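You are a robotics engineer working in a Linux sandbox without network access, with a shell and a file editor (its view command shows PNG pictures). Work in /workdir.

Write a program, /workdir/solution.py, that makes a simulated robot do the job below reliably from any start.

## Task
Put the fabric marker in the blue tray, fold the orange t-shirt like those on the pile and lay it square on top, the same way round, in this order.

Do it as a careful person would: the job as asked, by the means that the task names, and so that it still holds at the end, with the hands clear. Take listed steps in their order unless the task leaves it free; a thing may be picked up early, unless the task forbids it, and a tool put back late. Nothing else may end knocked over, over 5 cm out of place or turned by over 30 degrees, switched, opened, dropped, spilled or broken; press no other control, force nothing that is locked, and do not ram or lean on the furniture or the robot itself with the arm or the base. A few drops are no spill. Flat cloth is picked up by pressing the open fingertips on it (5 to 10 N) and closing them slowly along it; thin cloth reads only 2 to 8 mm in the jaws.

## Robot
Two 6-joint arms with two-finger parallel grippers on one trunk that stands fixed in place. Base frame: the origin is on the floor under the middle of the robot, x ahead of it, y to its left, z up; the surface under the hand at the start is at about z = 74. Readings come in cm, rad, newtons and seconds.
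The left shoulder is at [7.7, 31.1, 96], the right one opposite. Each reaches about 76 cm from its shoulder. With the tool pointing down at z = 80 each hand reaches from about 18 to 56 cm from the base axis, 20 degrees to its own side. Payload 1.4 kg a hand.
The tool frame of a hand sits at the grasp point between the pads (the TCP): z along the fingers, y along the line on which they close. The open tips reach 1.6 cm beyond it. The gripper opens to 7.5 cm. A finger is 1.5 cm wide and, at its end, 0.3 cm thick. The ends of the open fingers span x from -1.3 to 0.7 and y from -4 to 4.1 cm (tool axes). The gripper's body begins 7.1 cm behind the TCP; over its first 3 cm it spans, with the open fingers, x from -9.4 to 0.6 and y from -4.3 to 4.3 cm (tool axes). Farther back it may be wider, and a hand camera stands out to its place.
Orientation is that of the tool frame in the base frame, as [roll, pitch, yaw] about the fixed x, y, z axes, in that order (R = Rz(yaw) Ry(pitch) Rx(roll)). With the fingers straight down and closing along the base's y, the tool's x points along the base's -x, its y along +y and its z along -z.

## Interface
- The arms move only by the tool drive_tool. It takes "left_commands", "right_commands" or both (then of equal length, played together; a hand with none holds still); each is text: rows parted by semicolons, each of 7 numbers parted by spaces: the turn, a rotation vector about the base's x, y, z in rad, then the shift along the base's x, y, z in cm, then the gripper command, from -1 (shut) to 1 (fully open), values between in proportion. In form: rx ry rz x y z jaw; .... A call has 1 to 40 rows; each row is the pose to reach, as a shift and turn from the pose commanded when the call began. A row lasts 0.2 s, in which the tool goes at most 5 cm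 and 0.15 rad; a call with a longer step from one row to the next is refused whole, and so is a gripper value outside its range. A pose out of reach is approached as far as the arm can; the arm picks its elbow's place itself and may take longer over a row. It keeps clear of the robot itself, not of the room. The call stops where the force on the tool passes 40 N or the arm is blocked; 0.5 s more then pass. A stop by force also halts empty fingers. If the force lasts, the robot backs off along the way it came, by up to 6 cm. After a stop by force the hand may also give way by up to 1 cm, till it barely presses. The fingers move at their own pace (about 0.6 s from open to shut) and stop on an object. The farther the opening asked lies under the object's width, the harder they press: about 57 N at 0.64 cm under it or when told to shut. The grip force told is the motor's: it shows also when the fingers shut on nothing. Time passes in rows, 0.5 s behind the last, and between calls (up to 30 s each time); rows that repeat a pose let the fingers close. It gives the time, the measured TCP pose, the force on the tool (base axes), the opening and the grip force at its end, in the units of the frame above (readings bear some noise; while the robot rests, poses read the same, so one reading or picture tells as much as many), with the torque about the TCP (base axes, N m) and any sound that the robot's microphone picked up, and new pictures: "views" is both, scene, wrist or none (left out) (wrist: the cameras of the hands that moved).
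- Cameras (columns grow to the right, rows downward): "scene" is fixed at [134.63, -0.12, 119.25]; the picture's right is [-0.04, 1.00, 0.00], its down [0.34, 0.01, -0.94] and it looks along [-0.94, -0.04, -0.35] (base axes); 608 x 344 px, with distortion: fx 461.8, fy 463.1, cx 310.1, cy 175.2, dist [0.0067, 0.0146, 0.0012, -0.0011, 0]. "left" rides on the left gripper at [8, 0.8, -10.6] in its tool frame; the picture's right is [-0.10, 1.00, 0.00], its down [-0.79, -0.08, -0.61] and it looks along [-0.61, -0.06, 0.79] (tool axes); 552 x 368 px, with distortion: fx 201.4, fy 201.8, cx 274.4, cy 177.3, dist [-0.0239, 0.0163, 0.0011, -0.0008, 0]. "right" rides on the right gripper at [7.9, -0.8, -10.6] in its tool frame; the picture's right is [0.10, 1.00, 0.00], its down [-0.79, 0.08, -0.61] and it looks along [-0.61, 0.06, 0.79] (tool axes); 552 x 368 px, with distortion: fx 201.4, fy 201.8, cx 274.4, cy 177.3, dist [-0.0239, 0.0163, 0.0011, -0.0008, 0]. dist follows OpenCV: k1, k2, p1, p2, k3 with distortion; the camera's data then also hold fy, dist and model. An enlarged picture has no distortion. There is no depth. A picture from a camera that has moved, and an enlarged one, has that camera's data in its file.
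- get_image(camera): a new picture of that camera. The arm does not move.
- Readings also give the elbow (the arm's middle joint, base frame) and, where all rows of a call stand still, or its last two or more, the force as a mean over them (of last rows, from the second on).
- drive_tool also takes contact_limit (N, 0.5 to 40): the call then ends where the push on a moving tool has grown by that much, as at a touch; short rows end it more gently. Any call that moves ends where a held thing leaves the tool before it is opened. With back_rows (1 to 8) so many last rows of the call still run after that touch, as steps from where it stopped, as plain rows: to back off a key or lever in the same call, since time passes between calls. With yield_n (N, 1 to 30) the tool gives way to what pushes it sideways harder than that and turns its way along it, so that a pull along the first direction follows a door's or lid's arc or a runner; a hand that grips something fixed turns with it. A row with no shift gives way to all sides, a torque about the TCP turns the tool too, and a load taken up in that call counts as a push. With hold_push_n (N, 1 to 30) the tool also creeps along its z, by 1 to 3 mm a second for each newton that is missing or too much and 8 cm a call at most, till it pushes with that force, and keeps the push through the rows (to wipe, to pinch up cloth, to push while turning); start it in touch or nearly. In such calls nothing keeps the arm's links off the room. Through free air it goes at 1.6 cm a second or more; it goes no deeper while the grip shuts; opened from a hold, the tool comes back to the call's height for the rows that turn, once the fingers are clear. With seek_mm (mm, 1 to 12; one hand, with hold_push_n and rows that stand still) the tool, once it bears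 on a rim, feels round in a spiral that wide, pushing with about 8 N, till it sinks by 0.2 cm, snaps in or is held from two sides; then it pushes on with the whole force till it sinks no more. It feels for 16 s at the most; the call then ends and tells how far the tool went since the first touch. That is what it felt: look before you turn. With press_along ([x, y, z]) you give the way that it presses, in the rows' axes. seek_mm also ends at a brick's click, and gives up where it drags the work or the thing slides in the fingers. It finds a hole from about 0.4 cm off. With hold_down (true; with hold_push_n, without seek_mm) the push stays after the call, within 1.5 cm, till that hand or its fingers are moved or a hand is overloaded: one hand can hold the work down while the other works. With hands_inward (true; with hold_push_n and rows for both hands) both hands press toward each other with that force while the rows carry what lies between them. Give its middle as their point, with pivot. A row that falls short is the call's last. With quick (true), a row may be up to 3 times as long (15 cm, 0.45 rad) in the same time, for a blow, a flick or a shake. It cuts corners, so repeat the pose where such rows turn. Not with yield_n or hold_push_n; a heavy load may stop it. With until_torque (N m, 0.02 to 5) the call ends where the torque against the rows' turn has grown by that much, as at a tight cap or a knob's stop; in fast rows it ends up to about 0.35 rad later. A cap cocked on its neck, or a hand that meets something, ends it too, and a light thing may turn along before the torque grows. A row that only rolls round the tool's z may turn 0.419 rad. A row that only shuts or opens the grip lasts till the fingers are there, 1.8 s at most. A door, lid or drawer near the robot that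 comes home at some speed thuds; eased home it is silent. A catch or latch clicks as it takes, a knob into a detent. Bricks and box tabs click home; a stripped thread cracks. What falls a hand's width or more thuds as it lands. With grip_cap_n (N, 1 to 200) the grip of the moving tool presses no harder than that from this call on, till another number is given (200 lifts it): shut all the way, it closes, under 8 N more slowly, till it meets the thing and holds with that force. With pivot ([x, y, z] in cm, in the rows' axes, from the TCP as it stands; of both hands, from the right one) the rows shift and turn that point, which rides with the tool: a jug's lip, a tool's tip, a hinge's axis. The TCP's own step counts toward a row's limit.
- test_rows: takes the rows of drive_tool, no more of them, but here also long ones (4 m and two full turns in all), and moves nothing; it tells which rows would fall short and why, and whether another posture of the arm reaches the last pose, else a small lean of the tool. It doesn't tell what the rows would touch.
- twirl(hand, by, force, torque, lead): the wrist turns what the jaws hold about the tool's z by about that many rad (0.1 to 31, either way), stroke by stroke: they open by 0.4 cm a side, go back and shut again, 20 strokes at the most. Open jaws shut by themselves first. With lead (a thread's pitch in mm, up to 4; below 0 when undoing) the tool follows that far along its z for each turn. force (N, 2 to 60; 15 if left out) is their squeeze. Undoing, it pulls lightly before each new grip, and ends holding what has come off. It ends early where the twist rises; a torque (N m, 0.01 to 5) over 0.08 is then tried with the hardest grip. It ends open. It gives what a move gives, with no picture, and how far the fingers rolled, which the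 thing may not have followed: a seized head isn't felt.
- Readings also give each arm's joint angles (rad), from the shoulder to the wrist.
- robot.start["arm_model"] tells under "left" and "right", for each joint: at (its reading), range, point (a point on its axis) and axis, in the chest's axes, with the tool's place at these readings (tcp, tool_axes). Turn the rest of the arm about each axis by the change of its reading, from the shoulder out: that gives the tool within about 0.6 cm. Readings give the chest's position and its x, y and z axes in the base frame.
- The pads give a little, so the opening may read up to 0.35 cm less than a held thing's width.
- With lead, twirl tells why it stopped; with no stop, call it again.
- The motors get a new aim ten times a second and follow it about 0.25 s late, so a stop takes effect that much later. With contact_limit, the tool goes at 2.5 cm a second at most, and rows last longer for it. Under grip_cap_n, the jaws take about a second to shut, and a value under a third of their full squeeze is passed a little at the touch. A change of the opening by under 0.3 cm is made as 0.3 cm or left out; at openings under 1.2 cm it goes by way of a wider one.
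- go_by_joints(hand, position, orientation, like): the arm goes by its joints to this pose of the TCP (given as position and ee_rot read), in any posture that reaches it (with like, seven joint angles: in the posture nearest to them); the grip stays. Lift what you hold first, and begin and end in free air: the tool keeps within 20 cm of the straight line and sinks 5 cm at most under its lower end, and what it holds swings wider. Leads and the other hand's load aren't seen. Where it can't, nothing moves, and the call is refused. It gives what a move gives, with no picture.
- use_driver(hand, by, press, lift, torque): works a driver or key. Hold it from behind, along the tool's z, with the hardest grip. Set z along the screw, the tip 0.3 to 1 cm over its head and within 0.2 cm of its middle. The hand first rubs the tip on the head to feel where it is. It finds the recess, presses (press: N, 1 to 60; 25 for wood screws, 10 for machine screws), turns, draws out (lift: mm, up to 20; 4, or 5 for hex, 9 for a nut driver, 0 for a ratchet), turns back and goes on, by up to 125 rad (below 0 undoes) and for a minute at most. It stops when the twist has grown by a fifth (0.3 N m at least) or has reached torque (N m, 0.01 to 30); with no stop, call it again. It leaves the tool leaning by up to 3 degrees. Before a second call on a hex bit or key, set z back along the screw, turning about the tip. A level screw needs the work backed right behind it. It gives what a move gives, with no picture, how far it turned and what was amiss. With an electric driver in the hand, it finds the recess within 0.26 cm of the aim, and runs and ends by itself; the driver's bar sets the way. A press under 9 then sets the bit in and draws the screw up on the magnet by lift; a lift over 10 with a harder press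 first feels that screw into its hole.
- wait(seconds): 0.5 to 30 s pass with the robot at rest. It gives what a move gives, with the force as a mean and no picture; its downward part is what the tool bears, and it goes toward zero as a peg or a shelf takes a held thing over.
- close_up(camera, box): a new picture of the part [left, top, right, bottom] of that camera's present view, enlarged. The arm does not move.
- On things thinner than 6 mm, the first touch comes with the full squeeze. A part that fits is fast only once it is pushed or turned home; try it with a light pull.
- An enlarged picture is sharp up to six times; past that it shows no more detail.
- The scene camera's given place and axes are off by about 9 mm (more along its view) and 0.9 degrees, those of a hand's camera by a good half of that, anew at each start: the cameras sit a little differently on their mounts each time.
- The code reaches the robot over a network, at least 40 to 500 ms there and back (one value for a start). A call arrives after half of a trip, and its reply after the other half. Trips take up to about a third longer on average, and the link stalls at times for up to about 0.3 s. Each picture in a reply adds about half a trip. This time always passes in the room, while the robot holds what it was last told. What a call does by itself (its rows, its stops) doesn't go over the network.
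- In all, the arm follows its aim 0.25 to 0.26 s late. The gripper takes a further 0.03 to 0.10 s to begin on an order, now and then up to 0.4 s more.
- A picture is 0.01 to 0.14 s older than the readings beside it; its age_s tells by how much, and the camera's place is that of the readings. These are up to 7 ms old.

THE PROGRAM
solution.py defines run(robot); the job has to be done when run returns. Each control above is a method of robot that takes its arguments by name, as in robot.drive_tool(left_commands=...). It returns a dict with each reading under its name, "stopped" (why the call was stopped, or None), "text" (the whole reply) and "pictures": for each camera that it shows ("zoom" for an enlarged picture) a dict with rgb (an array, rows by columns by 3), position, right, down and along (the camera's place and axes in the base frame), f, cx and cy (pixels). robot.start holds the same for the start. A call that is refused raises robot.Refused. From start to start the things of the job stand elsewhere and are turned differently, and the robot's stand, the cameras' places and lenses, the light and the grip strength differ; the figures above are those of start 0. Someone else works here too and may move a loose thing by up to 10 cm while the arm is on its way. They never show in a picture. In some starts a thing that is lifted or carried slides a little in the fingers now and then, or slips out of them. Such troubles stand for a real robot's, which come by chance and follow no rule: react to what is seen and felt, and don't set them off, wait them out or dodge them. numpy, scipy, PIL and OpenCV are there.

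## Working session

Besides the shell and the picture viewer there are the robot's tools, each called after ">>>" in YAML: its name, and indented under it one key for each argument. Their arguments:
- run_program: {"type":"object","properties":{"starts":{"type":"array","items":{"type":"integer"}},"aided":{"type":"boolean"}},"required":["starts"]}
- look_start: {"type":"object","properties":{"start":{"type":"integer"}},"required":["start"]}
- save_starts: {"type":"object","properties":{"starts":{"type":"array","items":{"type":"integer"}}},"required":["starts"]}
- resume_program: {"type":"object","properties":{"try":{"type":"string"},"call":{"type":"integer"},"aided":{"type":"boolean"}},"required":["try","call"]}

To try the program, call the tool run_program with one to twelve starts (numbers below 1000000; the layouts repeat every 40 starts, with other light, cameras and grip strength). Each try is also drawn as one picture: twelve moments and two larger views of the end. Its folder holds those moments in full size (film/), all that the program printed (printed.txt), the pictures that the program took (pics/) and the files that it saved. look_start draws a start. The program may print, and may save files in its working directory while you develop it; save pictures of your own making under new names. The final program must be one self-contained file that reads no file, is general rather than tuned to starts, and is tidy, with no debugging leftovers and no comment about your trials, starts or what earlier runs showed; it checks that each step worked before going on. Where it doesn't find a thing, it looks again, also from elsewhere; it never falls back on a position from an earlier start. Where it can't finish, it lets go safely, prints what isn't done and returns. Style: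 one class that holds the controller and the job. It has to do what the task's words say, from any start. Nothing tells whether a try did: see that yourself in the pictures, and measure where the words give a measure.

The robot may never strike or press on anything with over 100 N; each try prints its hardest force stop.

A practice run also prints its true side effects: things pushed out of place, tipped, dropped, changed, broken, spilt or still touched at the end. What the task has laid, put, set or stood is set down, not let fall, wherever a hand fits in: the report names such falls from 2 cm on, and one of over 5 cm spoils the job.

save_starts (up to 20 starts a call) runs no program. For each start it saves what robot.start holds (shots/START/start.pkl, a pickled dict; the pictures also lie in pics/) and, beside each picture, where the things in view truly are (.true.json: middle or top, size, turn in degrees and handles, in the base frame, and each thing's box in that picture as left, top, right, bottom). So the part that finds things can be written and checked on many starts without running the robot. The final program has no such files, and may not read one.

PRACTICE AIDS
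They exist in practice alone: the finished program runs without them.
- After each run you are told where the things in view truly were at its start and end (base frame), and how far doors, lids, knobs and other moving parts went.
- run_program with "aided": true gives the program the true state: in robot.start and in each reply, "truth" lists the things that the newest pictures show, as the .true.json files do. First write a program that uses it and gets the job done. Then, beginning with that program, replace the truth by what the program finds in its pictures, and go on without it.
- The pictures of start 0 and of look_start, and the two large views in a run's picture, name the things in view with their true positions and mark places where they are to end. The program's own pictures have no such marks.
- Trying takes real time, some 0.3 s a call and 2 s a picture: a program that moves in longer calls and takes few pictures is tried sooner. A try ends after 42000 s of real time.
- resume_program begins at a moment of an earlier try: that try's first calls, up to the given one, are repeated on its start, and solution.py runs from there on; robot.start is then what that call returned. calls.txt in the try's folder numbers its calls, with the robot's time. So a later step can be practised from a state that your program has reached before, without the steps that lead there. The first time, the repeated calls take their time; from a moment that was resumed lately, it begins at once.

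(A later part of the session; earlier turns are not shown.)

```bash
cd /workdir; cat src/c_find.py src/d_marker.py
```

```text
    # ---------------------------------------------------------------- finding things

    def tints(self, view, points):
        """Colours as parts of the bare table's, and which of the points the view shows."""
        colours, shown = self.sample(view, points)
        return (colours + 1) / self.table_colour[view["camera"]], shown

    @staticmethod
    def sharpness(view, points):
        rays = view["place"] - points
        return min(view["lens"][0, 0], 700) * rays[..., 2] ** 2 / (rays ** 2).sum(axis=-1) ** 1.5

    def blend(self, views, points):
        """The views' tints at a grid of points, each weighed by how sharply it shows them."""
        total, weights = 0, 1e-12
        for view in views:
            tints, shown = self.tints(view, points)
            weight = shown * self.sharpness(view, points) ** 3
            total, weights = total + tints * weight[..., None], weights + weight
        return (total / weights[..., None]).astype(np.float32), weights > 1e-9

    @staticmethod
    def hull(mask):
        """The convex hull of a mask's largest cluster."""
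        mask = ndimage.binary_opening(mask, np.ones((2, 2)))
        labels, count = ndimage.label(ndimage.binary_dilation(mask, np.ones((9, 9))))
        filled = np.zeros(mask.shape, np.uint8)
        if count:
            cells = np.argwhere(mask & (labels == np.bincount(labels[mask]).argmax()))
            cv2.fillConvexPoly(filled, cv2.convexHull(cells[:, ::-1].astype(np.int32)), 1)
        return filled > 0

    def patches(self, views, box, heights, has_colour, share=0.6, convex=False):
        """The patches that have a colour at all these heights in that share of the views,
        each as its points, the largest first."""
        mask = True
        for height in heights:
            points = self.grid(box, height, CELLS)
            hits = count = 0
            for view in views:
                tints, shown = self.tints(view, points)
                coloured = self.hull(shown & has_colour(tints)) if convex else has_colour(tints)
                hits, count = hits + (shown & coloured), count + (shown & (coloured | (tints.max(axis=2) > 0.35)))
            mask = mask & (hits > share * count)
        mask = ndimage.binary_opening(ndimage.binary_fill_holes(mask), np.ones((5, 5)))
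        labels, count = ndimage.label(mask)
        return sorted((points[labels == k + 1] for k in range(count)), key=len, reverse=True)

    @staticmethod
    def rectangle(points, angle):
        """Middle, length and width of a patch that lies along this angle."""
        axes = np.array([unit(angle), unit(angle + pi / 2), UP])
        local = points @ axes.T
        spans = []
        for along, across in ((0, 1), (1, 0)):
            lanes = np.round(local[:, across]).astype(int)
            lanes -= lanes.min()
            index = np.unique(lanes)
            spans.append([np.percentile(ndimage.minimum(local[:, along], lanes, index), 30),
                          np.percentile(ndimage.maximum(local[:, along], lanes, index), 70)])
        return np.r_[np.mean(spans, axis=1), local[0, 2]] @ axes, *(np.ptp(spans, axis=1) + 1 / CELLS)

    @staticmethod
    def mirror_axis(points, angles):
        """Of these angles, the one about which a patch is most alike on both sides, and how alike."""
        xy = (points[:, :2] - points[:, :2].mean(axis=0)) * CELLS
        half = int(np.ceil(np.linalg.norm(xy, axis=1).max())) + 3
        origin = xy[0] - np.round(xy[0]) - half
        mask = np.zeros((2 * half + 1,) * 2, np.float32)
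        mask[tuple(np.round(xy - origin).astype(int).T)] = 1
        likeness = []
        for angle in angles:
            across = unit(angle + pi / 2)[:2]
            mirrored = xy[::3] - 2 * np.outer(xy[::3] @ across, across)
            likeness.append(ndimage.map_coordinates(mask, (mirrored - origin).T, order=1).mean())
        return angles[np.argmax(likeness)], max(likeness)

    @staticmethod
    def long_axis(points):
        _, size, degrees = cv2.minAreaRect(points[:, :2].astype(np.float32))
        return np.radians(degrees) + (size[0] < size[1]) * pi / 2

    def find_shirt(self, views):
        """The flat shirt: the middle of its hem, its angle toward the collar, and its measures."""
        found = self.patches(views, BENCH, [TABLE + CLOTH / 2], is_orange)
        if not found or len(found[0]) < 1150 * CELLS ** 2:
            return None
        points = found[0]
        angle = self.mirror_axis(points, np.arange(0, pi, 0.04))[0]
        angle, likeness = self.mirror_axis(points, angle + np.arange(-0.04, 0.04, 0.003))
        middle = points.mean(axis=0)
        u, v = (points - middle) @ unit(angle), (points - middle) @ unit(angle + pi / 2)
        if u[abs(v) > 0.9 * abs(v).max()].mean() < 0:
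            angle, u, v = angle + pi, -u, -v
        hem = np.median([u[abs(v - lane) < 0.5].min() for lane in range(-10, 11, 2)])
        if likeness < 0.95:
            return None
        collar = np.percentile(u, 99.9)
        return {"points": points, "hem": middle + unit(angle) * hem, "angle": wrap(angle), "u": u - hem, "v": v,
                "length": collar - hem, "half_span": np.ptp(v) / 2,
                "chest": self.texture(views, middle + unit(angle) * (collar - 11), angle, (9, 6))[0]}

    def texture(self, views, middle, angle, half_size):
        """The fine pattern of a level rectangle."""
        local = self.grid((-half_size[0], half_size[0], -half_size[1], half_size[1]), 0.0, CELLS)
        tints, shown = self.blend(views, middle + local @ turn(UP * angle).T)
        light = tints[..., 0] + tints[..., 1]
        level = np.log(np.where(shown, light, np.median(light[shown]) if shown.any() else 1))
        return cv2.GaussianBlur(level, (0, 0), 1) - cv2.GaussianBlur(level, (0, 0), 5), shown

    def height_of(self, views, middle, angle, half_size, heights):
        """The height at which the views agree best on the pattern of a level rectangle."""
        scores = []
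        for height in heights:
            seen = [self.texture([view], np.r_[middle[:2], height], angle, half_size) for view in views]
            seen = [pattern * shown / (np.linalg.norm(pattern * shown) + 1e-6) for pattern, shown in seen if shown.mean() > 0.4]
            scores.append(((sum(seen) ** 2).sum() - len(seen)) / len(seen) / (len(seen) - 1) if len(seen) > 1 else 0)
        return heights[np.argmax(scores)], max(scores)

    def find_chest(self, views, middle, angle):
        """How well the shirt's collar and print show on a level rectangle, and where from its middle."""
        match = cv2.matchTemplate(self.texture(views, middle, angle, (14, 11))[0], self.shirt["chest"], cv2.TM_CCOEFF_NORMED)
        return match.max(), np.array(np.unravel_index(match.argmax(), match.shape)) / CELLS - 5

    def find_pile(self, views, box=BENCH):
        """The pile's top: its middle, its angle toward the collar, its length and its width."""
        found = [points for points in self.patches(views, box, [TABLE + 1.5], is_orange, 0.75)
                 if 200 < len(points) / CELLS ** 2 < 750]
        if not found:
            return None
        middle, angle = found[0].mean(axis=0), self.long_axis(found[0])
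        top, agreement = self.height_of(views, middle, angle, (8, 7), TABLE + np.arange(1.5, 16, 0.5))
        top = self.height_of(views, middle, angle, (8, 7), top + np.arange(-0.4, 0.5, 0.1))[0]
        found = self.patches(views, around(middle, 18), [top - 0.8], is_orange, 0.85)
        if agreement < 0.15 or not found:
            return None
        points, angle = found[0], self.long_axis(found[0])
        middle = np.r_[points.mean(axis=0)[:2], top]
        angles = angle + np.arange(4) * pi / 2
        angle = angles[np.argmax([self.find_chest(views, middle, a)[0] for a in angles])]
        angle = self.mirror_axis(points, angle + np.arange(-0.12, 0.12, 0.005))[0]
        middle, length, width = self.rectangle(points, angle)
        return {"points": points, "middle": np.r_[middle[:2], top], "angle": wrap(angle), "length": length, "width": width}

    def find_tray(self, views):
        box = (BENCH[0], BENCH[1] + 4, BENCH[2] - 6, BENCH[3])
        found = self.patches(views, box, [TABLE, TABLE + TRAY_RIM], is_blue, convex=True)
        if not found or len(found[0]) < 90 * CELLS ** 2:
            return None
        angle = self.long_axis(found[0])
        middle, length, width = self.rectangle(found[0], angle)
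        return {"points": found[0], "middle": np.r_[middle[:2], TABLE + TRAY_FLOOR], "angle": angle,
                "length": length, "width": width}

    def marker_scores(self, view, joints, angles):
        """How well a view shows the marker lying along each angle with its cap's edge at each point,
        and whether all its parts stand out there."""
        ahead = np.c_[np.cos(angles), np.sin(angles), 0 * angles]
        beside = np.cross(ahead, view["place"] - joints)
        beside /= np.linalg.norm(beside, axis=1, keepdims=True)
        facing = np.cross(beside, ahead)

        def strip(begin, end, *offsets):
            """The mean levels of the colours along lines on or beside the marker."""
            points = [joints + ahead * along + beside * offset + facing * max(0, MARKER_RADIUS ** 2 - offset ** 2) ** 0.5
                      for offset in offsets for along in np.linspace(begin, end, 2 + int(end - begin))]
            tints, shown = self.tints(view, np.array(points))
            count = np.where(shown.mean(axis=0) >= 0.5, shown.sum(axis=0), np.nan)
            return (np.log(tints + 0.1) * shown[..., None]).sum(axis=0) / count[:, None]

        end = MARKER_LENGTH - MARKER_CAP - 0.5
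        barrel, cap = strip(0.6, end, -0.5, 0, 0.5), strip(-3.8, -0.6, -0.5, 0.5)
        white, black = barrel.min(axis=1), cap.max(axis=1)
        flanks = white - np.array([strip(0.6, end, offset).min(axis=1) for offset in (-1.15, 1.15)])
        edge = (strip(0.2, 0.9, 0) - strip(-0.9, -0.2, 0)).min(axis=1)
        apart = np.min([abs(strip(-3.8, -0.6, offset) - cap).max(axis=1) for offset in (-1.7, 1.7)], axis=0)
        uneven = np.maximum(abs(strip(0.6, 3, -0.5, 0, 0.5) - barrel), abs(strip(-1.6, -0.6, -0.5, 0.5) - cap)).max(axis=1)
        scores = np.minimum(flanks.mean(axis=0), 0.6) + 0.3 * (white - black + edge) + 0.3 * np.minimum(apart, 0.5)
        distinct = ((flanks.min(axis=0) > 0.04) & (flanks.mean(axis=0) > 0.22) & (white - black > 0.7) & (edge > 0.5) & (apart > 0.3)
                    & (uneven < 0.25) & (np.ptp(barrel, axis=1) < 0.2) & (np.ptp(cap, axis=1) < 0.35))
        return np.nan_to_num(scores), distinct

    def fit_marker(self, view, cap):
        """The marker whose cap a view shows near this point, or None."""
        joint, angle = cap, 0.0
        for turns, shifts, sidesteps in ((np.arange(0, 2 * pi, 0.09), np.arange(0, 5, 0.6), np.arange(-2, 3) * 0.4),
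                                         (np.arange(-5, 6) * 0.02, np.arange(-4, 5) * 0.15, np.arange(-4, 5) * 0.1)):
            angles, along, aside = (a.ravel() for a in np.meshgrid(angle + turns, shifts, sidesteps))
            joints = joint + np.c_[along * np.cos(angles) - aside * np.sin(angles),
                                   along * np.sin(angles) + aside * np.cos(angles), 0 * angles]
            scores, distinct = self.marker_scores(view, joints, angles)
            best = scores.argmax()
            joint, angle = joints[best], angles[best]
        middle = joint + unit(angle) * (MARKER_LENGTH / 2 - MARKER_CAP) - UP * MARKER_RADIUS
        return {"middle": middle, "angle": angle, "score": scores[best]} if distinct[best] else None

    def find_marker(self, views, box=BENCH, floor=TABLE):
        """The marker, known by a black cap with a white barrel behind it."""
        scale = 6.0
        points = self.grid(box, floor + MARKER_RADIUS, scale)
        tints, shown = self.blend(views, points)
        tints = cv2.blur(tints, (3, 3))
        grey = shown & (tints.max(axis=2) < 1.7 * tints.min(axis=2))
        caps = []
        for limit in (0.35, 0.48, 0.62):
            labels, count = ndimage.label(ndimage.binary_opening(grey & (tints.max(axis=2) < limit), np.ones((5, 5))))
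            for blob in (points[labels == k + 1] for k in range(count)):
                if 4 < len(blob) / scale ** 2 < 30 and all(np.linalg.norm(blob.mean(axis=0) - cap) > 1 for cap in caps):
                    caps.append(blob.mean(axis=0))
        found = []
        for cap in caps:
            showing = [view for view in views if self.sample(view, cap[None, None])[1].all()]
            fits = (self.fit_marker(view, cap) for view in sorted(showing, key=lambda v: -self.sharpness(v, cap))[:2])
            found.append(next(filter(None, fits), None))
        return max(filter(None, found), key=lambda marker: marker["score"], default=None)

    def search(self, name, find, views=None):
        """Find a thing in these views or, failing that, in new ones from all over the bench."""
        found = views and find(views)
        for shift in ((0, 0, 0), (4, 0, 3)):
            found = found or find(self.tour(self.look, shift) + self.scene_views())
        if not found:
            raise Failed(f"the {name} was not found")
        return found

    def still_there(self, cloth, views):
        """Whether new views show cloth within 1 cm of wherever it was found."""
        points = cloth["points"][::len(cloth["points"]) // 3000 + 1]
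        tints, shown = self.blend(views, points + np.array([unit(k * pi / 4) for k in range(8)])[:, None])
        missing = (shown & ~is_orange(tints) & (tints.max(axis=2) > 0.5)).all(axis=0)
        return missing.sum() <= 0.01 * shown.all(axis=0).sum()

    # ---------------------------------------------------------------- the marker

    CARRY_HEIGHT = 4.2

    @staticmethod
    def marker_pose(middle, yaw, pitch, roll):
        """Where the hand is when it holds the marker lying on this point; roll turns it about its length."""
        axes = turn(unit(yaw) * roll) @ tool(yaw, pitch)
        return middle + UP * MARKER_RADIUS + axes[:, 2] * 0.5, axes

    def plan_hold(self, hand, middle, angle, pitches, most_roll):
        """The most upright (yaw, pitch, roll) with which a hand can be at a marker lying there."""
        heading = atan2(*(middle - SHOULDER[hand])[1::-1])
        holds = [(heading + wrap(angle + flip - heading), pitch, roll) for flip in (0, pi) for pitch in pitches
                 for roll in np.arange(-7, 8) * 0.1 if abs(roll) <= most_roll]
        for hold in sorted(holds, key=lambda h: h[1] + 2 * abs(h[2]) + 0.1 * abs(h[0] - heading)):
            tip, axes = self.marker_pose(middle, *hold)
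            if abs(hold[0] - heading) < 2 and self.reaches(hand, tip + UP * self.CARRY_HEIGHT, axes):
                return hold
        return None

    def plan_pick(self, hand, marker):
        return self.plan_hold(hand, marker["middle"], marker["angle"], np.arange(8) * 0.1, 0.25 if hand == "right" else 0.55)

    @staticmethod
    def lies_on(point, thing):
        return np.linalg.norm(thing["points"][:, :2] - point[:2], axis=1).min() < 0.5

    def locate_marker(self, views, tray, box=BENCH):
        """The marker, with the height of what it lies on."""
        marker = self.find_marker(views, box)
        if marker and (self.lies_on(marker["middle"], tray) or self.lies_on(marker["middle"], self.shirt)):
            return self.find_marker(views, around(marker["middle"], 12), TABLE + TRAY_FLOOR)
        return marker

    @staticmethod
    def in_tray(marker, tray, margin=0.3):
        """Whether both ends of the marker lie inside the tray's walls by this margin."""
        ends = marker["middle"] + np.outer([-0.5, 0.5], unit(marker["angle"]) * MARKER_LENGTH) - tray["middle"]
        return (abs(ends @ turn(UP * tray["angle"]))[:, :2] < TRAY_INSIDE / 2 - margin).all()

    @staticmethod
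    def has_moved(tray, seen):
        """Whether a tray that may be partly hidden is seen somewhere else."""
        hidden = abs(seen["length"] - tray["length"]) + abs(seen["width"] - tray["width"])
        return (np.linalg.norm(seen["middle"] - tray["middle"]) > 1 + hidden
                or abs(wrap(seen["angle"] - tray["angle"], pi)) > 0.12 + 0.1 * hidden)

    def relay_spot(self):
        """A bare place where the left hand can lay the marker pointing at the right shoulder."""
        cloth = self.shirt["points"][::7]
        spots = self.grid((28, 46, 0, 45), TABLE, 1.0).reshape(-1, 3)
        for spot in spots[np.argsort(np.linalg.norm(spots - SHOULDER["right"], axis=1))]:
            angle = atan2(*(spot - SHOULDER["right"])[1::-1])
            if hypot(*(spot - SHOULDER["left"])[:2]) > 19 and all(
                    np.linalg.norm(cloth - spot - unit(angle) * along, axis=1).min() > 2 for along in (-7, 0, 7)):
                return {"middle": spot, "angle": angle}
        raise Failed("there is no room to pass the marker on")

    def pick_marker(self, hand, marker, tray):
        """Grip the marker where it is seen from just above. Gives the hold, or None."""
        for _ in range(4):
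            hold = marker and self.plan_pick(hand, marker)
            if hold is None:
                return None
            tip, axes = self.marker_pose(marker["middle"], *hold)
            above = tip - axes[:, 2] * 8
            over = [(np.r_[above[:2], 90], axes, OPEN)] if np.linalg.norm(above - self.goal[hand][0]) > 12 else []
            self.must_move(**{hand: over + [(above, axes, OPEN)]})
            self.settle(hand)
            before, box = marker, around(marker["middle"], 18)
            marker = self.locate_marker([self.look(hand)], tray, box) or self.locate_marker([self.scene_view(box)], tray, box)
            if marker and np.linalg.norm(marker["middle"] - before["middle"]) < 2.5:
                hold = (hold[0] + wrap(marker["angle"] - hold[0], pi), *hold[1:])
                if abs(wrap(marker["angle"] - before["angle"], pi)) < 0.25:
                    break
        else:
            return None
        tip, axes = self.marker_pose(marker["middle"], *hold)
        self.must_move(2.5, **{hand: [(tip - axes[:, 2] * 4, axes, 3.3 if marker["middle"][2] > TABLE + 0.1 else 4.4)]})
        self.settle(hand)
        self.lower(hand, tip, axes)
        self.must_move(**{hand: [(None, None, 2.6), (None, None, 0.0)]})
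        if not self.holds_marker(hand):
            return None
        self.must_move(1.5, **{hand: [(tip + UP * self.CARRY_HEIGHT, None, None)]})
        return (marker["middle"], *hold) if self.holds_marker(hand) else None

    def lower(self, hand, tip, axes):
        """Come down on a place ever more slowly; a touch may end it early."""
        self.move(1.0, 0.0, **{hand: [(tip + UP * height, axes, None) for height in (1.7, 1.2, 0.85, 0.6, 0.38, 0.18, 0.0)]})

    def holds_marker(self, hand):
        return 0.9 < self.opening(hand) < 2.8

    def carry_marker(self, hand, held, place):
        """Carry the marker low, level and round the pile, till it is over the place. Gives the new hold."""
        hold = self.plan_hold(hand, place["middle"], place["angle"], [held[2]], 0.75)
        if hold is None:
            raise Failed(f"the {hand} hand cannot reach the place for the marker")
        begin, end, pile = held[0], place["middle"], np.r_[self.pile["middle"][:2], TABLE]
        way = end - begin
        nearest = begin + way * np.clip((pile - begin) @ way / max(way @ way, 1), 0.3, 0.7)
        corner = pile + (nearest - pile) * max(1, 26 / np.linalg.norm(nearest - pile))
        legs = np.cumsum([0, np.linalg.norm(corner - begin), np.linalg.norm(end - corner)])
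        path = []
        for t in eased(max(int(legs[2] / 3.2), int(abs(hold[0] - held[1]) / 0.08)) + 3):
            point = np.array([np.interp(t * legs[2], legs, column) for column in zip(begin, corner, end)])
            turned = np.add(held[1:], np.subtract(hold, held[1:]) * min(1, 1.25 * t))
            path.append((*self.marker_pose(point + UP * self.CARRY_HEIGHT, *turned), 0.0))
        if not self.move(4.0, 0.0, **{hand: path}) and self.holds_marker(hand):
            self.must_move(1.5, **self.not_reached)
        return (end, *hold)

    def set_marker_down(self, hand, held):
        self.settle(hand)
        tip, axes = self.marker_pose(*held)
        self.lower(hand, tip - UP * 0.1, axes)
        width = self.opening(hand) + 1.1
        self.must_move(1.2, **{hand: [(None, None, width), (None, None, None), (tip - axes[:, 2] * 4, None, None)]})

    def put_down(self, *hands):
        """Lower whatever the hands hold to what is below it and open them there."""
        paths = {}
        for hand in hands:
            tip, _, width = self.goal[hand]
            if width == 0 and self.opening(hand) > 0.04:
                over_pile = self.pile and np.linalg.norm(self.pile["points"][:, :2] - tip[:2], axis=1).min() < 2
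                paths[hand] = [(np.r_[tip[:2], self.pile["middle"][2] + 2.2 if over_pile else TABLE + 1.2], None, None)]
        if paths:
            self.move(1.5, 0.0, **paths)
            self.move(1.5, 0.0, **{hand: [(None, None, 3.0), (None, None, None)] for hand in paths})

    def rise(self, hand):
        """Draw a hand back and up from what it worked on, and look at that."""
        tip, axes, _ = self.goal[hand]
        clear = tip - axes[:, 2] * 4
        self.must_move(3.0, **{hand: [(clear, None, max(self.opening(hand), 2.5)), (clear - axes[:, 2] * 3 + UP * 3, None, OPEN)]})
        view = self.look(hand)
        self.must_move(**{hand: [(np.r_[self.goal[hand][0][:2], 92], None, None), self.rest_pose(hand)]})
        return view

    def bring_marker(self, hand, marker, tray):
        """Take the marker to the tray or, with the left hand, toward it. Gives where to look for it next."""
        held = self.pick_marker(hand, marker, tray)
        if held is None:
            return marker["middle"]
        held = self.carry_marker(hand, held, tray if hand == "right" else self.relay_spot())
        for _ in range(2 if hand == "right" else 0):
            seen = self.find_tray([self.scene_view(around(tray["middle"], 24))])
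            if not (seen and self.has_moved(tray, seen) and self.holds_marker(hand)):
                break
            tray, held = seen, self.carry_marker(hand, held, seen)
        if self.holds_marker(hand):
            self.set_marker_down(hand, held)
        return held[0]

    def stow_marker(self, views):
        """Bring the marker into the tray; where the right hand cannot reach it, the left passes it on."""
        tray = self.search("tray", self.find_tray, views[-2:])
        marker = self.search("marker", lambda seen: self.locate_marker(seen, tray), views)
        for _ in range(8):
            if self.in_tray(marker, tray):
                return tray
            hand = next((hand for hand in HANDS[::-1] if self.plan_pick(hand, marker)), None)
            if hand is None:
                raise Failed("the marker lies out of reach")
            try:
                near = self.bring_marker(hand, marker, tray)
            except Failed:
                self.put_down(hand)
                near = None
            views = [self.rise(hand)] + self.scene_views()
            tray = self.search("tray", self.find_tray, views[-2:])
            marker = (near is not None and self.locate_marker(views, tray, around(near, 17))
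                      or self.search("marker", lambda seen: self.locate_marker(seen, tray)))
        raise Failed("the marker did not get into the tray")
```

```bash
cd /workdir; cat src/e_fold.py src/f_run.py; cat dev/d_log.py; cat dev/keys.py | head -5; cat dev/var.py
```

```text
    # ---------------------------------------------------------------- the shirt

    FOLD_PLACE, FOLD_ANGLE = np.array([42.8, 4.0, TABLE]), 0.7
    P = dict(line=-1.0, back=12.0, knee=20.0, bulge=1.5, ratio=1.15, w1=3.2, wh=3.8, f1=8.5, taut1=1.7, lh=0.27, hemlow=1.0,
             inset=3.3, pl=0.7, pr=0.3, w2=5.0, f2=8.5, least=0.42, cross=-0.7, taut=1.0, start=2.0, top=0.3, end=1.9,
             bulge2=1.0, low=2.2, rows2=12, toe=0.2, roll=0.12, shift=0.6, hyaw=-0.45, hu=2.4, drag=4.0)

    def pinch(self, grips, widths, push, thickness):
        """Press the open fingertips on the cloth at each hand's (point, axes) and close them along it.
        A hand that gets less than its thickness has missed a layer and tries again."""
        def press(rows):
            return self.move(1.2, [row[2] for row in rows], **{
                hand: [(grips[hand][0] + UP * height, None, widths[hand] * part) for height, part, _ in rows] for hand in todo})

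        todo = list(grips)
        for attempt in range(3):
            self.must_move(2.5, **{hand: [(grips[hand][0] + UP * 2.0, grips[hand][1], widths[hand])] for hand in todo})
            self.settle(*todo)
            shut = [(-0.3, 0.0, push), (-0.36, 0.0, push)]
            if not press([(height, 1.0, 0.0) for height in (1.4, 1.0, 0.65, 0.3, 0.0)]
                         + [(0.0, 1.0, push * part) for part in (0.15, 0.35, 0.65, 1.0, 1.0)]
                         + [(-0.06 * k, 1 - 0.16 * k, push) for k in range(1, 5)] + shut):
                press(shut)
            self.must_move(1.2, **{hand: [(grips[hand][0] + UP * 0.6, None, None)] for hand in grips})
            todo = [hand for hand in todo if not (thickness[hand] if attempt < 2 else 0.08) < self.opening(hand) < 1.5]
            if not todo:
                return
            self.must_move(2.0, **{hand: [(None, None, widths[hand]), (None, None, None), (grips[hand][0] + UP * 2.5, None, None)]
                                   for hand in todo})
            push = min(push + 1.5, 10.0)
        raise Failed("the cloth could not be pinched")

    def carry(self, poses):
        """Take both hands through these pairs of poses and make sure that they still hold the cloth."""
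        self.must_move(4.4, slack=3.0, **{hand: [(*pair[hand], 0.0) for pair in poses] for hand in HANDS})
        if min(self.opening(hand) for hand in HANDS) < 0.04:
            raise Failed("the shirt slipped out of a hand")

    def let_go(self, width, aside):
        self.must_move(3.0, **{hand: [(self.goal[hand][0] + offset, None, width)
                                      for offset in (UP * 0.2 + aside * 0.5, UP * 0.5 + aside * 0.7, UP * 3 + aside, UP * 9 + aside * 1.5)] for hand in HANDS})

    def fold_sides(self):
        """Lift the shirt by its left fold line and lay it to and fro, so that both sides end under its front."""
        P = self.P
        pitches, yaws = {"left": 0.47, "right": -0.5}, {"left": 0.0, "right": P["hyaw"]}
        for _ in range(4):
            shirt = self.shirt
            along, across = unit(shirt["angle"]), unit(shirt["angle"] + pi / 2)
            half = self.pile["width"] / 2 + P["line"]
            shoulder = shirt["u"][abs(shirt["v"] - half) < 0.4].max()
            grips = {hand: (shirt["hem"] + along * u + across * v + UP * height, tool(shirt["angle"] + yaws[hand], pitches[hand]))
                     for hand, u, v, height in (("left", shoulder - 2.0, half, 0.2), ("right", P["hu"], half, 0.8))}
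            self.must_move(left=[(grips["left"][0] + UP * 14, grips["left"][1], P["w1"]), (grips["left"][0] + UP * 9, None, None)],
                           right=[(grips["right"][0] + UP * 17 + along * 6 - across * 18, grips["right"][1], P["wh"]),
                                  (grips["right"][0] + UP * 8 + along * 3 - across * 11, None, None)])
            if self.still_there(shirt, [self.look(hand) for hand in HANDS]):
                break
            self.shirt = self.search("flat shirt", self.find_shirt)
        else:
            raise Failed("the shirt does not stay in one place")
        for _ in range(3):
            if not self.is_clear("right", grips["right"][0] - along * 0.8, grips["right"][1], P["f1"] + 3):
                grips["right"] = (grips["right"][0] + along * 0.7, grips["right"][1])
        self.must_move(2.5, left=[(grips["left"][0] + UP * 5, None, None), (grips["left"][0] + UP * 2, None, None)],
                       right=[(grips["right"][0] + UP * 2.5 + along - across * 4, None, None), (grips["right"][0] + UP * 2, None, None)])
        self.pinch(grips, {"left": P["w1"], "right": P["wh"]}, P["f1"], {"left": 0.08, "right": P["lh"]})
        spacing = np.linalg.norm(grips["left"][0] - grips["right"][0])
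        lifted = {"left": (grips["left"][0] + UP * 4.6, grips["left"][1]),
                  "right": (grips["right"][0] + UP * 4.2 - across * 2.5, grips["right"][1])}
        self.carry([{hand: ((lifted[hand][0] + grips[hand][0]) / 2, lifted[hand][1]) for hand in HANDS}, lifted])

        def pair(middle, angle, raised=1.0, laid=0.0):
            gathered = {"left": 0.0, "right": P["hemlow"] * raised * (UP * (1 - laid) + unit(angle + pi / 2) * laid)}
            return {hand: (middle + unit(angle) * SIDE[hand] * (spacing + P["taut1"] * raised) / 2 - gathered[hand],
                           turn(-unit(angle) * 0.3 * laid) @ tool(angle + yaws[hand], pitches[hand] * (1 - raised) + (0.03 + 0.31 * SIDE[hand]) * raised))
                    for hand in HANDS}

        def over_place(sideways, height):
            return self.FOLD_PLACE + unit(self.FOLD_ANGLE + pi / 2) * sideways + UP * height

        hang = shirt["half_span"] + half + 1.1
        knee = np.array([-P["back"], P["knee"] + 2 * (half - 9.7)])
        top = np.array([knee[0] + P["ratio"] * (hang - knee[1]), hang])
        end = np.array([half - 0.7, 1.3])
        begin, first_angle = sum(pose[0] for pose in lifted.values()) / 2, atan2(*(lifted["left"][0] - lifted["right"][0])[1::-1])
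        self.carry([pair(begin + (over_place(*top) - begin) * t,
                         self.FOLD_ANGLE + (first_angle - self.FOLD_ANGLE) * max(0, 1 - t) ** 1.6, t) for t in eased(14)])
        self.carry([pair(over_place(*(top + (knee - top) * t)), self.FOLD_ANGLE) for t in eased(12)])
        self.carry([pair(over_place(*(knee + (end - knee) * t + P["bulge"] * 2.83 * t * (1 - t))), self.FOLD_ANGLE, 1.0, t)
                    for t in eased(13)])
        self.let_go(2.5, unit(self.FOLD_ANGLE + pi / 2))

    def find_strip(self, views):
        """The shirt with its sides folded under: its hem's middle, its angle and its measures."""
        found = self.patches(views, around(self.FOLD_PLACE, 30), [TABLE + CLOTH], is_orange)
        if not found or len(found[0]) < 500 * CELLS ** 2:
            return None
        points = found[0]
        angle = self.mirror_axis(points, self.FOLD_ANGLE + np.arange(-0.3, 0.3, 0.005))[0]
        middle, length, width = self.rectangle(points, angle)
        hem = middle - unit(angle) * length / 2
        u, v = (points - hem) @ unit(angle), (points - hem) @ unit(angle + pi / 2)
        collar = np.percentile(u, 99.8)
        likeness, offset = self.find_chest(views, hem + unit(angle) * (collar - 11) + UP * CLOTH, angle)
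        if abs(width - self.pile["width"]) > 5 or abs(collar - self.shirt["length"]) > 5 or likeness < 0.25:
            return None
        return {"points": points, "hem": hem, "angle": angle, "u": u, "v": v, "length": collar, "width": width,
                "likeness": likeness, "off_middle": offset[1]}

    def look_at_strip(self):
        """See that the pile is where it was, and how the strip lies."""
        along, across = unit(self.FOLD_ANGLE), unit(self.FOLD_ANGLE + pi / 2)
        poses = {hand: [(self.FOLD_PLACE + across * 17 * SIDE[hand] - along * 2 + UP * 22,
                         tool(self.FOLD_ANGLE - SIDE[hand] * 1.4, 0.15), OPEN)] for hand in HANDS}
        self.must_move(left=poses["left"], right=[(self.pile["middle"] + [1, 9, 18], tool(-0.9, -0.25), OPEN)])
        if not self.still_there(self.pile, [self.look("right")]):
            self.pile = self.search("pile", lambda seen: self.find_pile(seen, around(self.pile["middle"], 24)))
        self.must_move(**poses)
        views = [self.look(hand) for hand in HANDS] + [self.scene_view(around(self.FOLD_PLACE, 25), (TABLE, TABLE + 2))]
        return self.search("evenly folded strip", self.find_strip, views)

    def fold_onto_pile(self, strip):
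        """Lift the strip by its middle, so that it hangs doubled, and lay it on the pile from the far edge."""
        P = self.P
        pile, pitches = self.pile, {"left": P["pl"], "right": P["pr"]}
        yaws = {"left": -pi / 2, "right": pi / 2 - P["toe"]}
        crease = strip["length"] / 2 + P["cross"]
        edges = strip["v"][abs(strip["u"] - crease) < 0.5]
        begin = strip["hem"] + unit(strip["angle"]) * crease + unit(strip["angle"] + pi / 2) * (edges.min() + edges.max()) / 2
        spacing = np.ptp(edges) - 2 * P["inset"]

        def pair(middle, angle, taut=P["taut"], roll=0.0):
            return {hand: (middle + unit(angle + pi / 2) * SIDE[hand] * (spacing + taut) / 2,
                           turn(unit(angle + pi / 2) * roll) @ tool(angle + yaws[hand], pitches[hand])) for hand in HANDS}

        begin[2] = TABLE + 2 * CLOTH
        grips = pair(begin, strip["angle"], 0.0)
        self.must_move(**{hand: [(point + UP * 8 + unit(strip["angle"] + pi / 2) * SIDE[hand] * 2, axes, P["w2"])]
                          for hand, (point, axes) in grips.items()})
        self.pinch(grips, dict.fromkeys(HANDS, P["w2"]), P["f2"], dict.fromkeys(HANDS, P["least"]))
        hang = strip["length"] - crease + P["top"]
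        lifted = begin + UP * (hang + 1.5)
        self.carry([pair(begin + (lifted - begin) * t, strip["angle"]) for t in eased(11)])
        toward = unit(pile["angle"])
        top = pile["middle"] + toward * (pile["length"] / 2 + 0.9 + P["start"]) + UP * (hang + 0.6)
        top += unit(pile["angle"] + pi / 2) * P["shift"]
        end = pile["middle"] - toward * (pile["length"] / 2 - P["end"]) + UP * P["low"]
        self.carry([pair(np.r_[(lifted + (top - lifted) * t)[:2], lifted[2] + (top - lifted)[2] * min(1, 2 * t)],
                         strip["angle"] + wrap(pile["angle"] - strip["angle"]) * min(1, 1.3 * t)) for t in eased(17)])
        low, short = top - UP * P["drag"], end + toward * P["drag"] + UP * 0.4
        self.carry([pair(top + (low - top) * t, pile["angle"]) for t in eased(4)]
                   + [pair(low + (short - low) * t + (UP - toward) * P["bulge2"] * 2.83 * t * (1 - t), pile["angle"], P["taut"], P["roll"] * t)
                      for t in eased(P["rows2"])])
        self.settle(*HANDS)
        self.carry([pair(short + (end - short) * t, pile["angle"], P["taut"], P["roll"]) for t in eased(6)])
        self.let_go(2.2, toward * 0.9)

    def look_at_pile(self):
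        """Take the left hand away and look at the pile from above and from both sides."""
        middle, angle = self.pile["middle"], self.pile["angle"]
        self.must_move(left=[((30, 0, 100), tool(-1.0, 0.3), OPEN), self.rest_pose("left")],
                       right=[(np.r_[middle[:2] + [-3, -6], 99], tool(1.2, 0.1), OPEN)])
        views = []
        for ahead, aside, height, yaw, pitch in ((0, 3, 103, 1.45, -0.22), (-1, 2, 101, -1.3, -0.3)):
            tip = np.r_[middle[:2], height] + unit(angle) * ahead + unit(angle + pi / 2) * aside
            self.must_move(right=[(tip, tool(angle + yaw, pitch), OPEN)])
            views.append(self.look("right"))
        self.must_move(right=[((27, -45, 103), tool(-0.3), OPEN)])
        return views + [self.scene_view(around(middle, 16), (TABLE, middle[2] + 5))]

    def pile_fault(self, views):
        """What is wrong with the way the shirt lies on the pile, if anything."""
        pile = self.pile
        middle, angle = pile["middle"], pile["angle"]
        top = self.height_of(views, middle, angle, (8, 7), middle[2] + np.arange(-1, 6, 0.25))[0]
        likeness, offset = self.find_chest(views, np.r_[middle[:2], top], angle)
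        found = self.patches(views[:-1], around(middle, 20), [middle[2] + 1.2], is_orange, 0.85)
        if top < middle[2] + 1 or not found:
            return "the shirt is not seen on the pile"
        if likeness < 0.45 or abs(offset[1]) > 2.5:
            return "the collar is not in the middle on top"
        reach = abs((found[0] - middle) @ turn(UP * angle))[:, :2].max(axis=0)
        overhang = (reach - np.array([pile["length"], pile["width"]]) / 2 - PILE_FRINGE).max()
        return f"the shirt overhangs the pile by {overhang:.1f} cm" if overhang > 2.5 else None

    def fold_shirt(self):
        """Fold the shirt onto the pile. After a mishap, go on if it still lies flat or as a strip."""
        strip = None
        for _ in range(3):
            try:
                if strip is None:
                    self.fold_sides()
                    strip = self.look_at_strip()
                return self.fold_onto_pile(strip)
            except Failed as trouble:
                self.withdraw()
                views = self.tour(self.look) + self.scene_views()
                strip, flat = self.find_strip(views), self.find_shirt(views)
                if not (strip or flat):
                    raise Failed(f"{trouble}, and the shirt no longer lies smooth")
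                self.shirt = flat or self.shirt
        raise Failed("three attempts at folding failed")

    # ---------------------------------------------------------------- the job

    def withdraw(self):
        """Set down whatever is held and take both hands away."""
        self.put_down(*HANDS)
        for hand in HANDS:
            if np.linalg.norm(self.goal[hand][0] - self.rest_pose(hand)[0]) > 1:
                self.rise(hand)

    def work(self, undone):
        """Do the steps in their order, striking each from the list once it is seen to be done."""
        views = self.survey()
        self.pile = self.search("pile", self.find_pile, views)
        tray = self.stow_marker(views)
        marker_step = undone.pop(0)
        self.fold_shirt()
        views = self.look_at_pile()
        fault = self.pile_fault(views)
        if not fault:
            undone.pop()
        marker = self.locate_marker(views, tray, around(tray["middle"], 14))
        if not (marker and self.in_tray(marker, tray, -1.2)):
            undone.insert(0, marker_step)
            self.stow_marker(self.tour(self.look) + self.scene_views())
            undone.pop(0)
        if fault:
            raise Failed(fault)

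    def run(self):
        undone = ["putting the marker in the tray", "folding the t-shirt neatly onto the pile"]
        try:
            self.work(undone)
            print("Done: the marker is in the tray and the t-shirt lies folded on the pile.")
        except (Failed, self.robot.Refused) as trouble:
            print(f"Not done: {' and '.join(undone)}, since {trouble}.")
            try:
                self.withdraw()
            except (Failed, self.robot.Refused) as trouble:
                print(f"The hands could not be taken back, since {trouble}.")


def run(robot):
    ShirtFolder(robot).run()


# ================= development wrapper =================
import pickle,time,traceback
np.set_printoptions(precision=2,suppress=True,linewidth=220)
class Dev(ShirtFolder):
    def say(s,*a): print(*a,file=s.out)
    def move(s,step,push,**paths):
        import sys
        f=sys._getframe(1); names=[]
        while f and len(names)<2:
            if f.f_code.co_name not in('must_move','move','carry') or 0: names.append(f.f_code.co_name+':%d'%f.f_lineno)
            f=f.f_back
        ok=super().move(step,push,**paths); r=s.last
        o='%s t=%.1f real=%.0f'%(names[0],r['t'],time.time()-s.t0)
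        for h in paths:
            p,R=s.true_pose(h); g=s.goal[h]
            o+=' | %s %s d%s a%.0f w%.2f Fz%.0f'%(h[0],p.round(1),(p-g[0]).round(1),np.degrees(np.linalg.norm(turn_vector(R@g[1].T))),s.opening(h),r[h+'_force'][2])
        if not ok: o+=' STOP '+str(r['stopped'])[:40]+'..'+str(r['stopped'])[-260:]+str([k[:5]+str(v) for k,v in r.items() if 'reach' in k])
        for k in r:
            if 'sound' in k: o+=' [%s: %s]'%(k,r[k])
        s.say(' '.join(o.split())); return ok
    def carry(s,poses):
        try: super().carry(poses)
        finally:
            s.n+=1
            if s.n in SHOTS:
                c=(s.goal['left'][0]+s.goal['right'][0])/2
                s.keep.setdefault('shots',{})[s.n]=s.scene_view(around(c,SHOTS[s.n]),(TABLE,c[2]+4))
    def note(s,name,x):
        s.say('  >',name,x if not isinstance(x,dict) else {k:(np.round(v,2).tolist()) for k,v in x.items() if np.size(v)<5}); return x
    def search(s,name,find,views=None): return s.note(name,super().search(name,find,views))
    def plan_hold(s,*a):
        h=super().plan_hold(*a); s.say('  > hold',a[0],h and np.round(h,2)); return h
    def look_at_strip(s):
        st=super().look_at_strip(); s.keep['strip']=st; s.keep['stripviews']=s.keep['looks'][-2:]; s.truth('strip')
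        s.say('  > edges',[(u,round(float(st['v'][abs(st['u']-u)<.5].min()),1),round(float(st['v'][abs(st['u']-u)<.5].max()),1)) for u in (2,10,21,30,38) if (abs(st['u']-u)<.5).any()]); return st
    def look_at_pile(s):
        v=super().look_at_pile(); s.keep['final']=v; s.truth('final'); return v
    def truth(s,name):
        if 'truth' in s.robot.start:
            s.keep['truth '+name]=s.robot.get_image(camera='scene')['truth']
    def sight(s,v):
        r=super().sight(v); s.say('  > sight',v['camera'],r and '%.1f'%v['surprise']); return r
    def look(s,h):
        v=super().look(h); s.keep.setdefault('looks',[]).append(v); return v
    def scene_view(s,*a):
        v=super().scene_view(*a); s.keep.setdefault('zooms',[]).append(v); return v
    def survey(s):
        v=super().survey(); s.keep['survey']=v; return v
SHOTS={3:24,6:14,7:17}
def run(robot):
    j=Dev(robot); j.out=open('out.txt','w',buffering=1); j.t0=time.time(); j.n=0; j.keep={}
    k=which(robot); j.P=dict(j.P,**VAR.get(k,{})); j.say('layout',k,VAR.get(k))
    try: (WORK(j) if 'WORK' in globals() else j.run())
    except Exception: j.say(traceback.format_exc()[-900:])
    j.out.close()
    pickle.dump({a:b for a,b in j.__dict__.items() if a not in('robot','sift','out','last','map_views')},open('state.pkl','wb'))
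KEYS={0: [26.71, 46.07, 99.91, 30.11, -14.37, 98.37], 1: [30.73, 13.57, 95.27, 30.76, -13.13, 95.26], 2: [26.26, 46.04, 98.1, 31.0, -12.28, 95.31], 3: [24.79, 10.73, 101.15, 37.66, -18.99, 95.29], 4: [31.05, 11.98, 95.33, 31.24, -11.69, 95.3], 5: [32.97, 52.34, 95.39, 24.96, -10.01, 100.83], 6: [35.06, 18.36, 95.32, 31.46, -10.87, 95.37], 7: [26.8, 45.99, 101.14, 30.94, -13.0, 95.37], 8: [25.95, 46.29, 101.71, 30.98, -12.26, 98.98], 9: [31.64, 10.55, 98.91, 30.77, -11.75, 95.41], 10: [32.24, 52.96, 95.38, 30.14, -14.37, 101.52], 11: [35.21, 18.36, 95.32, 35.46, -17.33, 95.3], 12: [31.78, 11.28, 97.95, 30.79, -12.86, 95.34], 13: [36.04, 16.17, 95.35, 25.24, -10.39, 102.04], 14: [29.99, 14.69, 100.07, 30.81, -12.69, 95.3], 15: [31.4, 13.02, 98.4, 29.7, -15.24, 97.5], 16: [35.57, 17.05, 95.31, 30.81, -12.04, 97.66], 17: [33.6, 51.32, 95.13, 31.26, -11.72, 99.21], 18: [30.69, 13.08, 95.25, 28.86, -16.76, 101.26], 19: [25.92, 46.95, 95.19, 37.92, -18.93, 95.27], 20: [26.51, 45.73, 101.55, 31.26, -11.68, 95.36], 21: [32.36, 7.82, 95.4, 28.38, -17.36, 101.6], 22: [32.77, 52.34, 95.34, 29.79, -15.03, 100.75], 23: [26.22, 46.29, 95.16, 30.9, -12.44, 95.33], 24: [35.39, 18.29, 95.32, 30.45, -13.64, 98.88], 25: [31.66, 10.2, 95.3, 30.85, -13.3, 101.51], 26: [30.92, 13.11, 95.34, 30.97, -12.61, 99.06], 27: [26.14, 7.54, 99.22, 30.71, -13.22, 98.93], 28: [26.16, 46.65, 95.16, 31.15, -12.02, 95.33], 29: [35.79, 17.34, 95.36, 30.3, -14.1, 97.74], 30: [25.25, 9.97, 101.25, 30.02, -14.48, 97.58], 31: [35.81, 17.28, 95.35, 34.52, -18.2, 95.32], 32: [36.1, 15.88, 95.31, 25.44, -9.52, 101.99], 33: [32.32, 53.45, 95.4, 25.2, -9.98, 101.77], 34: [31.35, 12.19, 99.92, 36.47, -15.66, 95.29], 35: [31.27, 11.64, 95.31, 25.7, -9.07, 100.12], 36: [30.49, 13.53, 98.7, 31.23, -11.6, 97.72], 37: [35.96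, 16.68, 95.3, 26.16, -8.57, 99.21], 38: [31.15, 11.98, 99.77, 35.93, -16.48, 95.3], 39: [35.76, 17.17, 95.29, 30.84, -13.19, 100.89]}
def which(robot):
    v=np.array([*robot.start["left_position"],*robot.start["right_position"]])
    return min(KEYS,key=lambda k:np.abs(v-KEYS[k]).sum())

VAR={k:[dict(hemlow=1.3),dict(line=-1.45),dict(line=-1.45,taut=1.7,hemlow=1.6),dict(line=-1.45,drag=5.5,start=2.5,taut=1.4,hemlow=1.3)][k%4] for k in range(40)}
```

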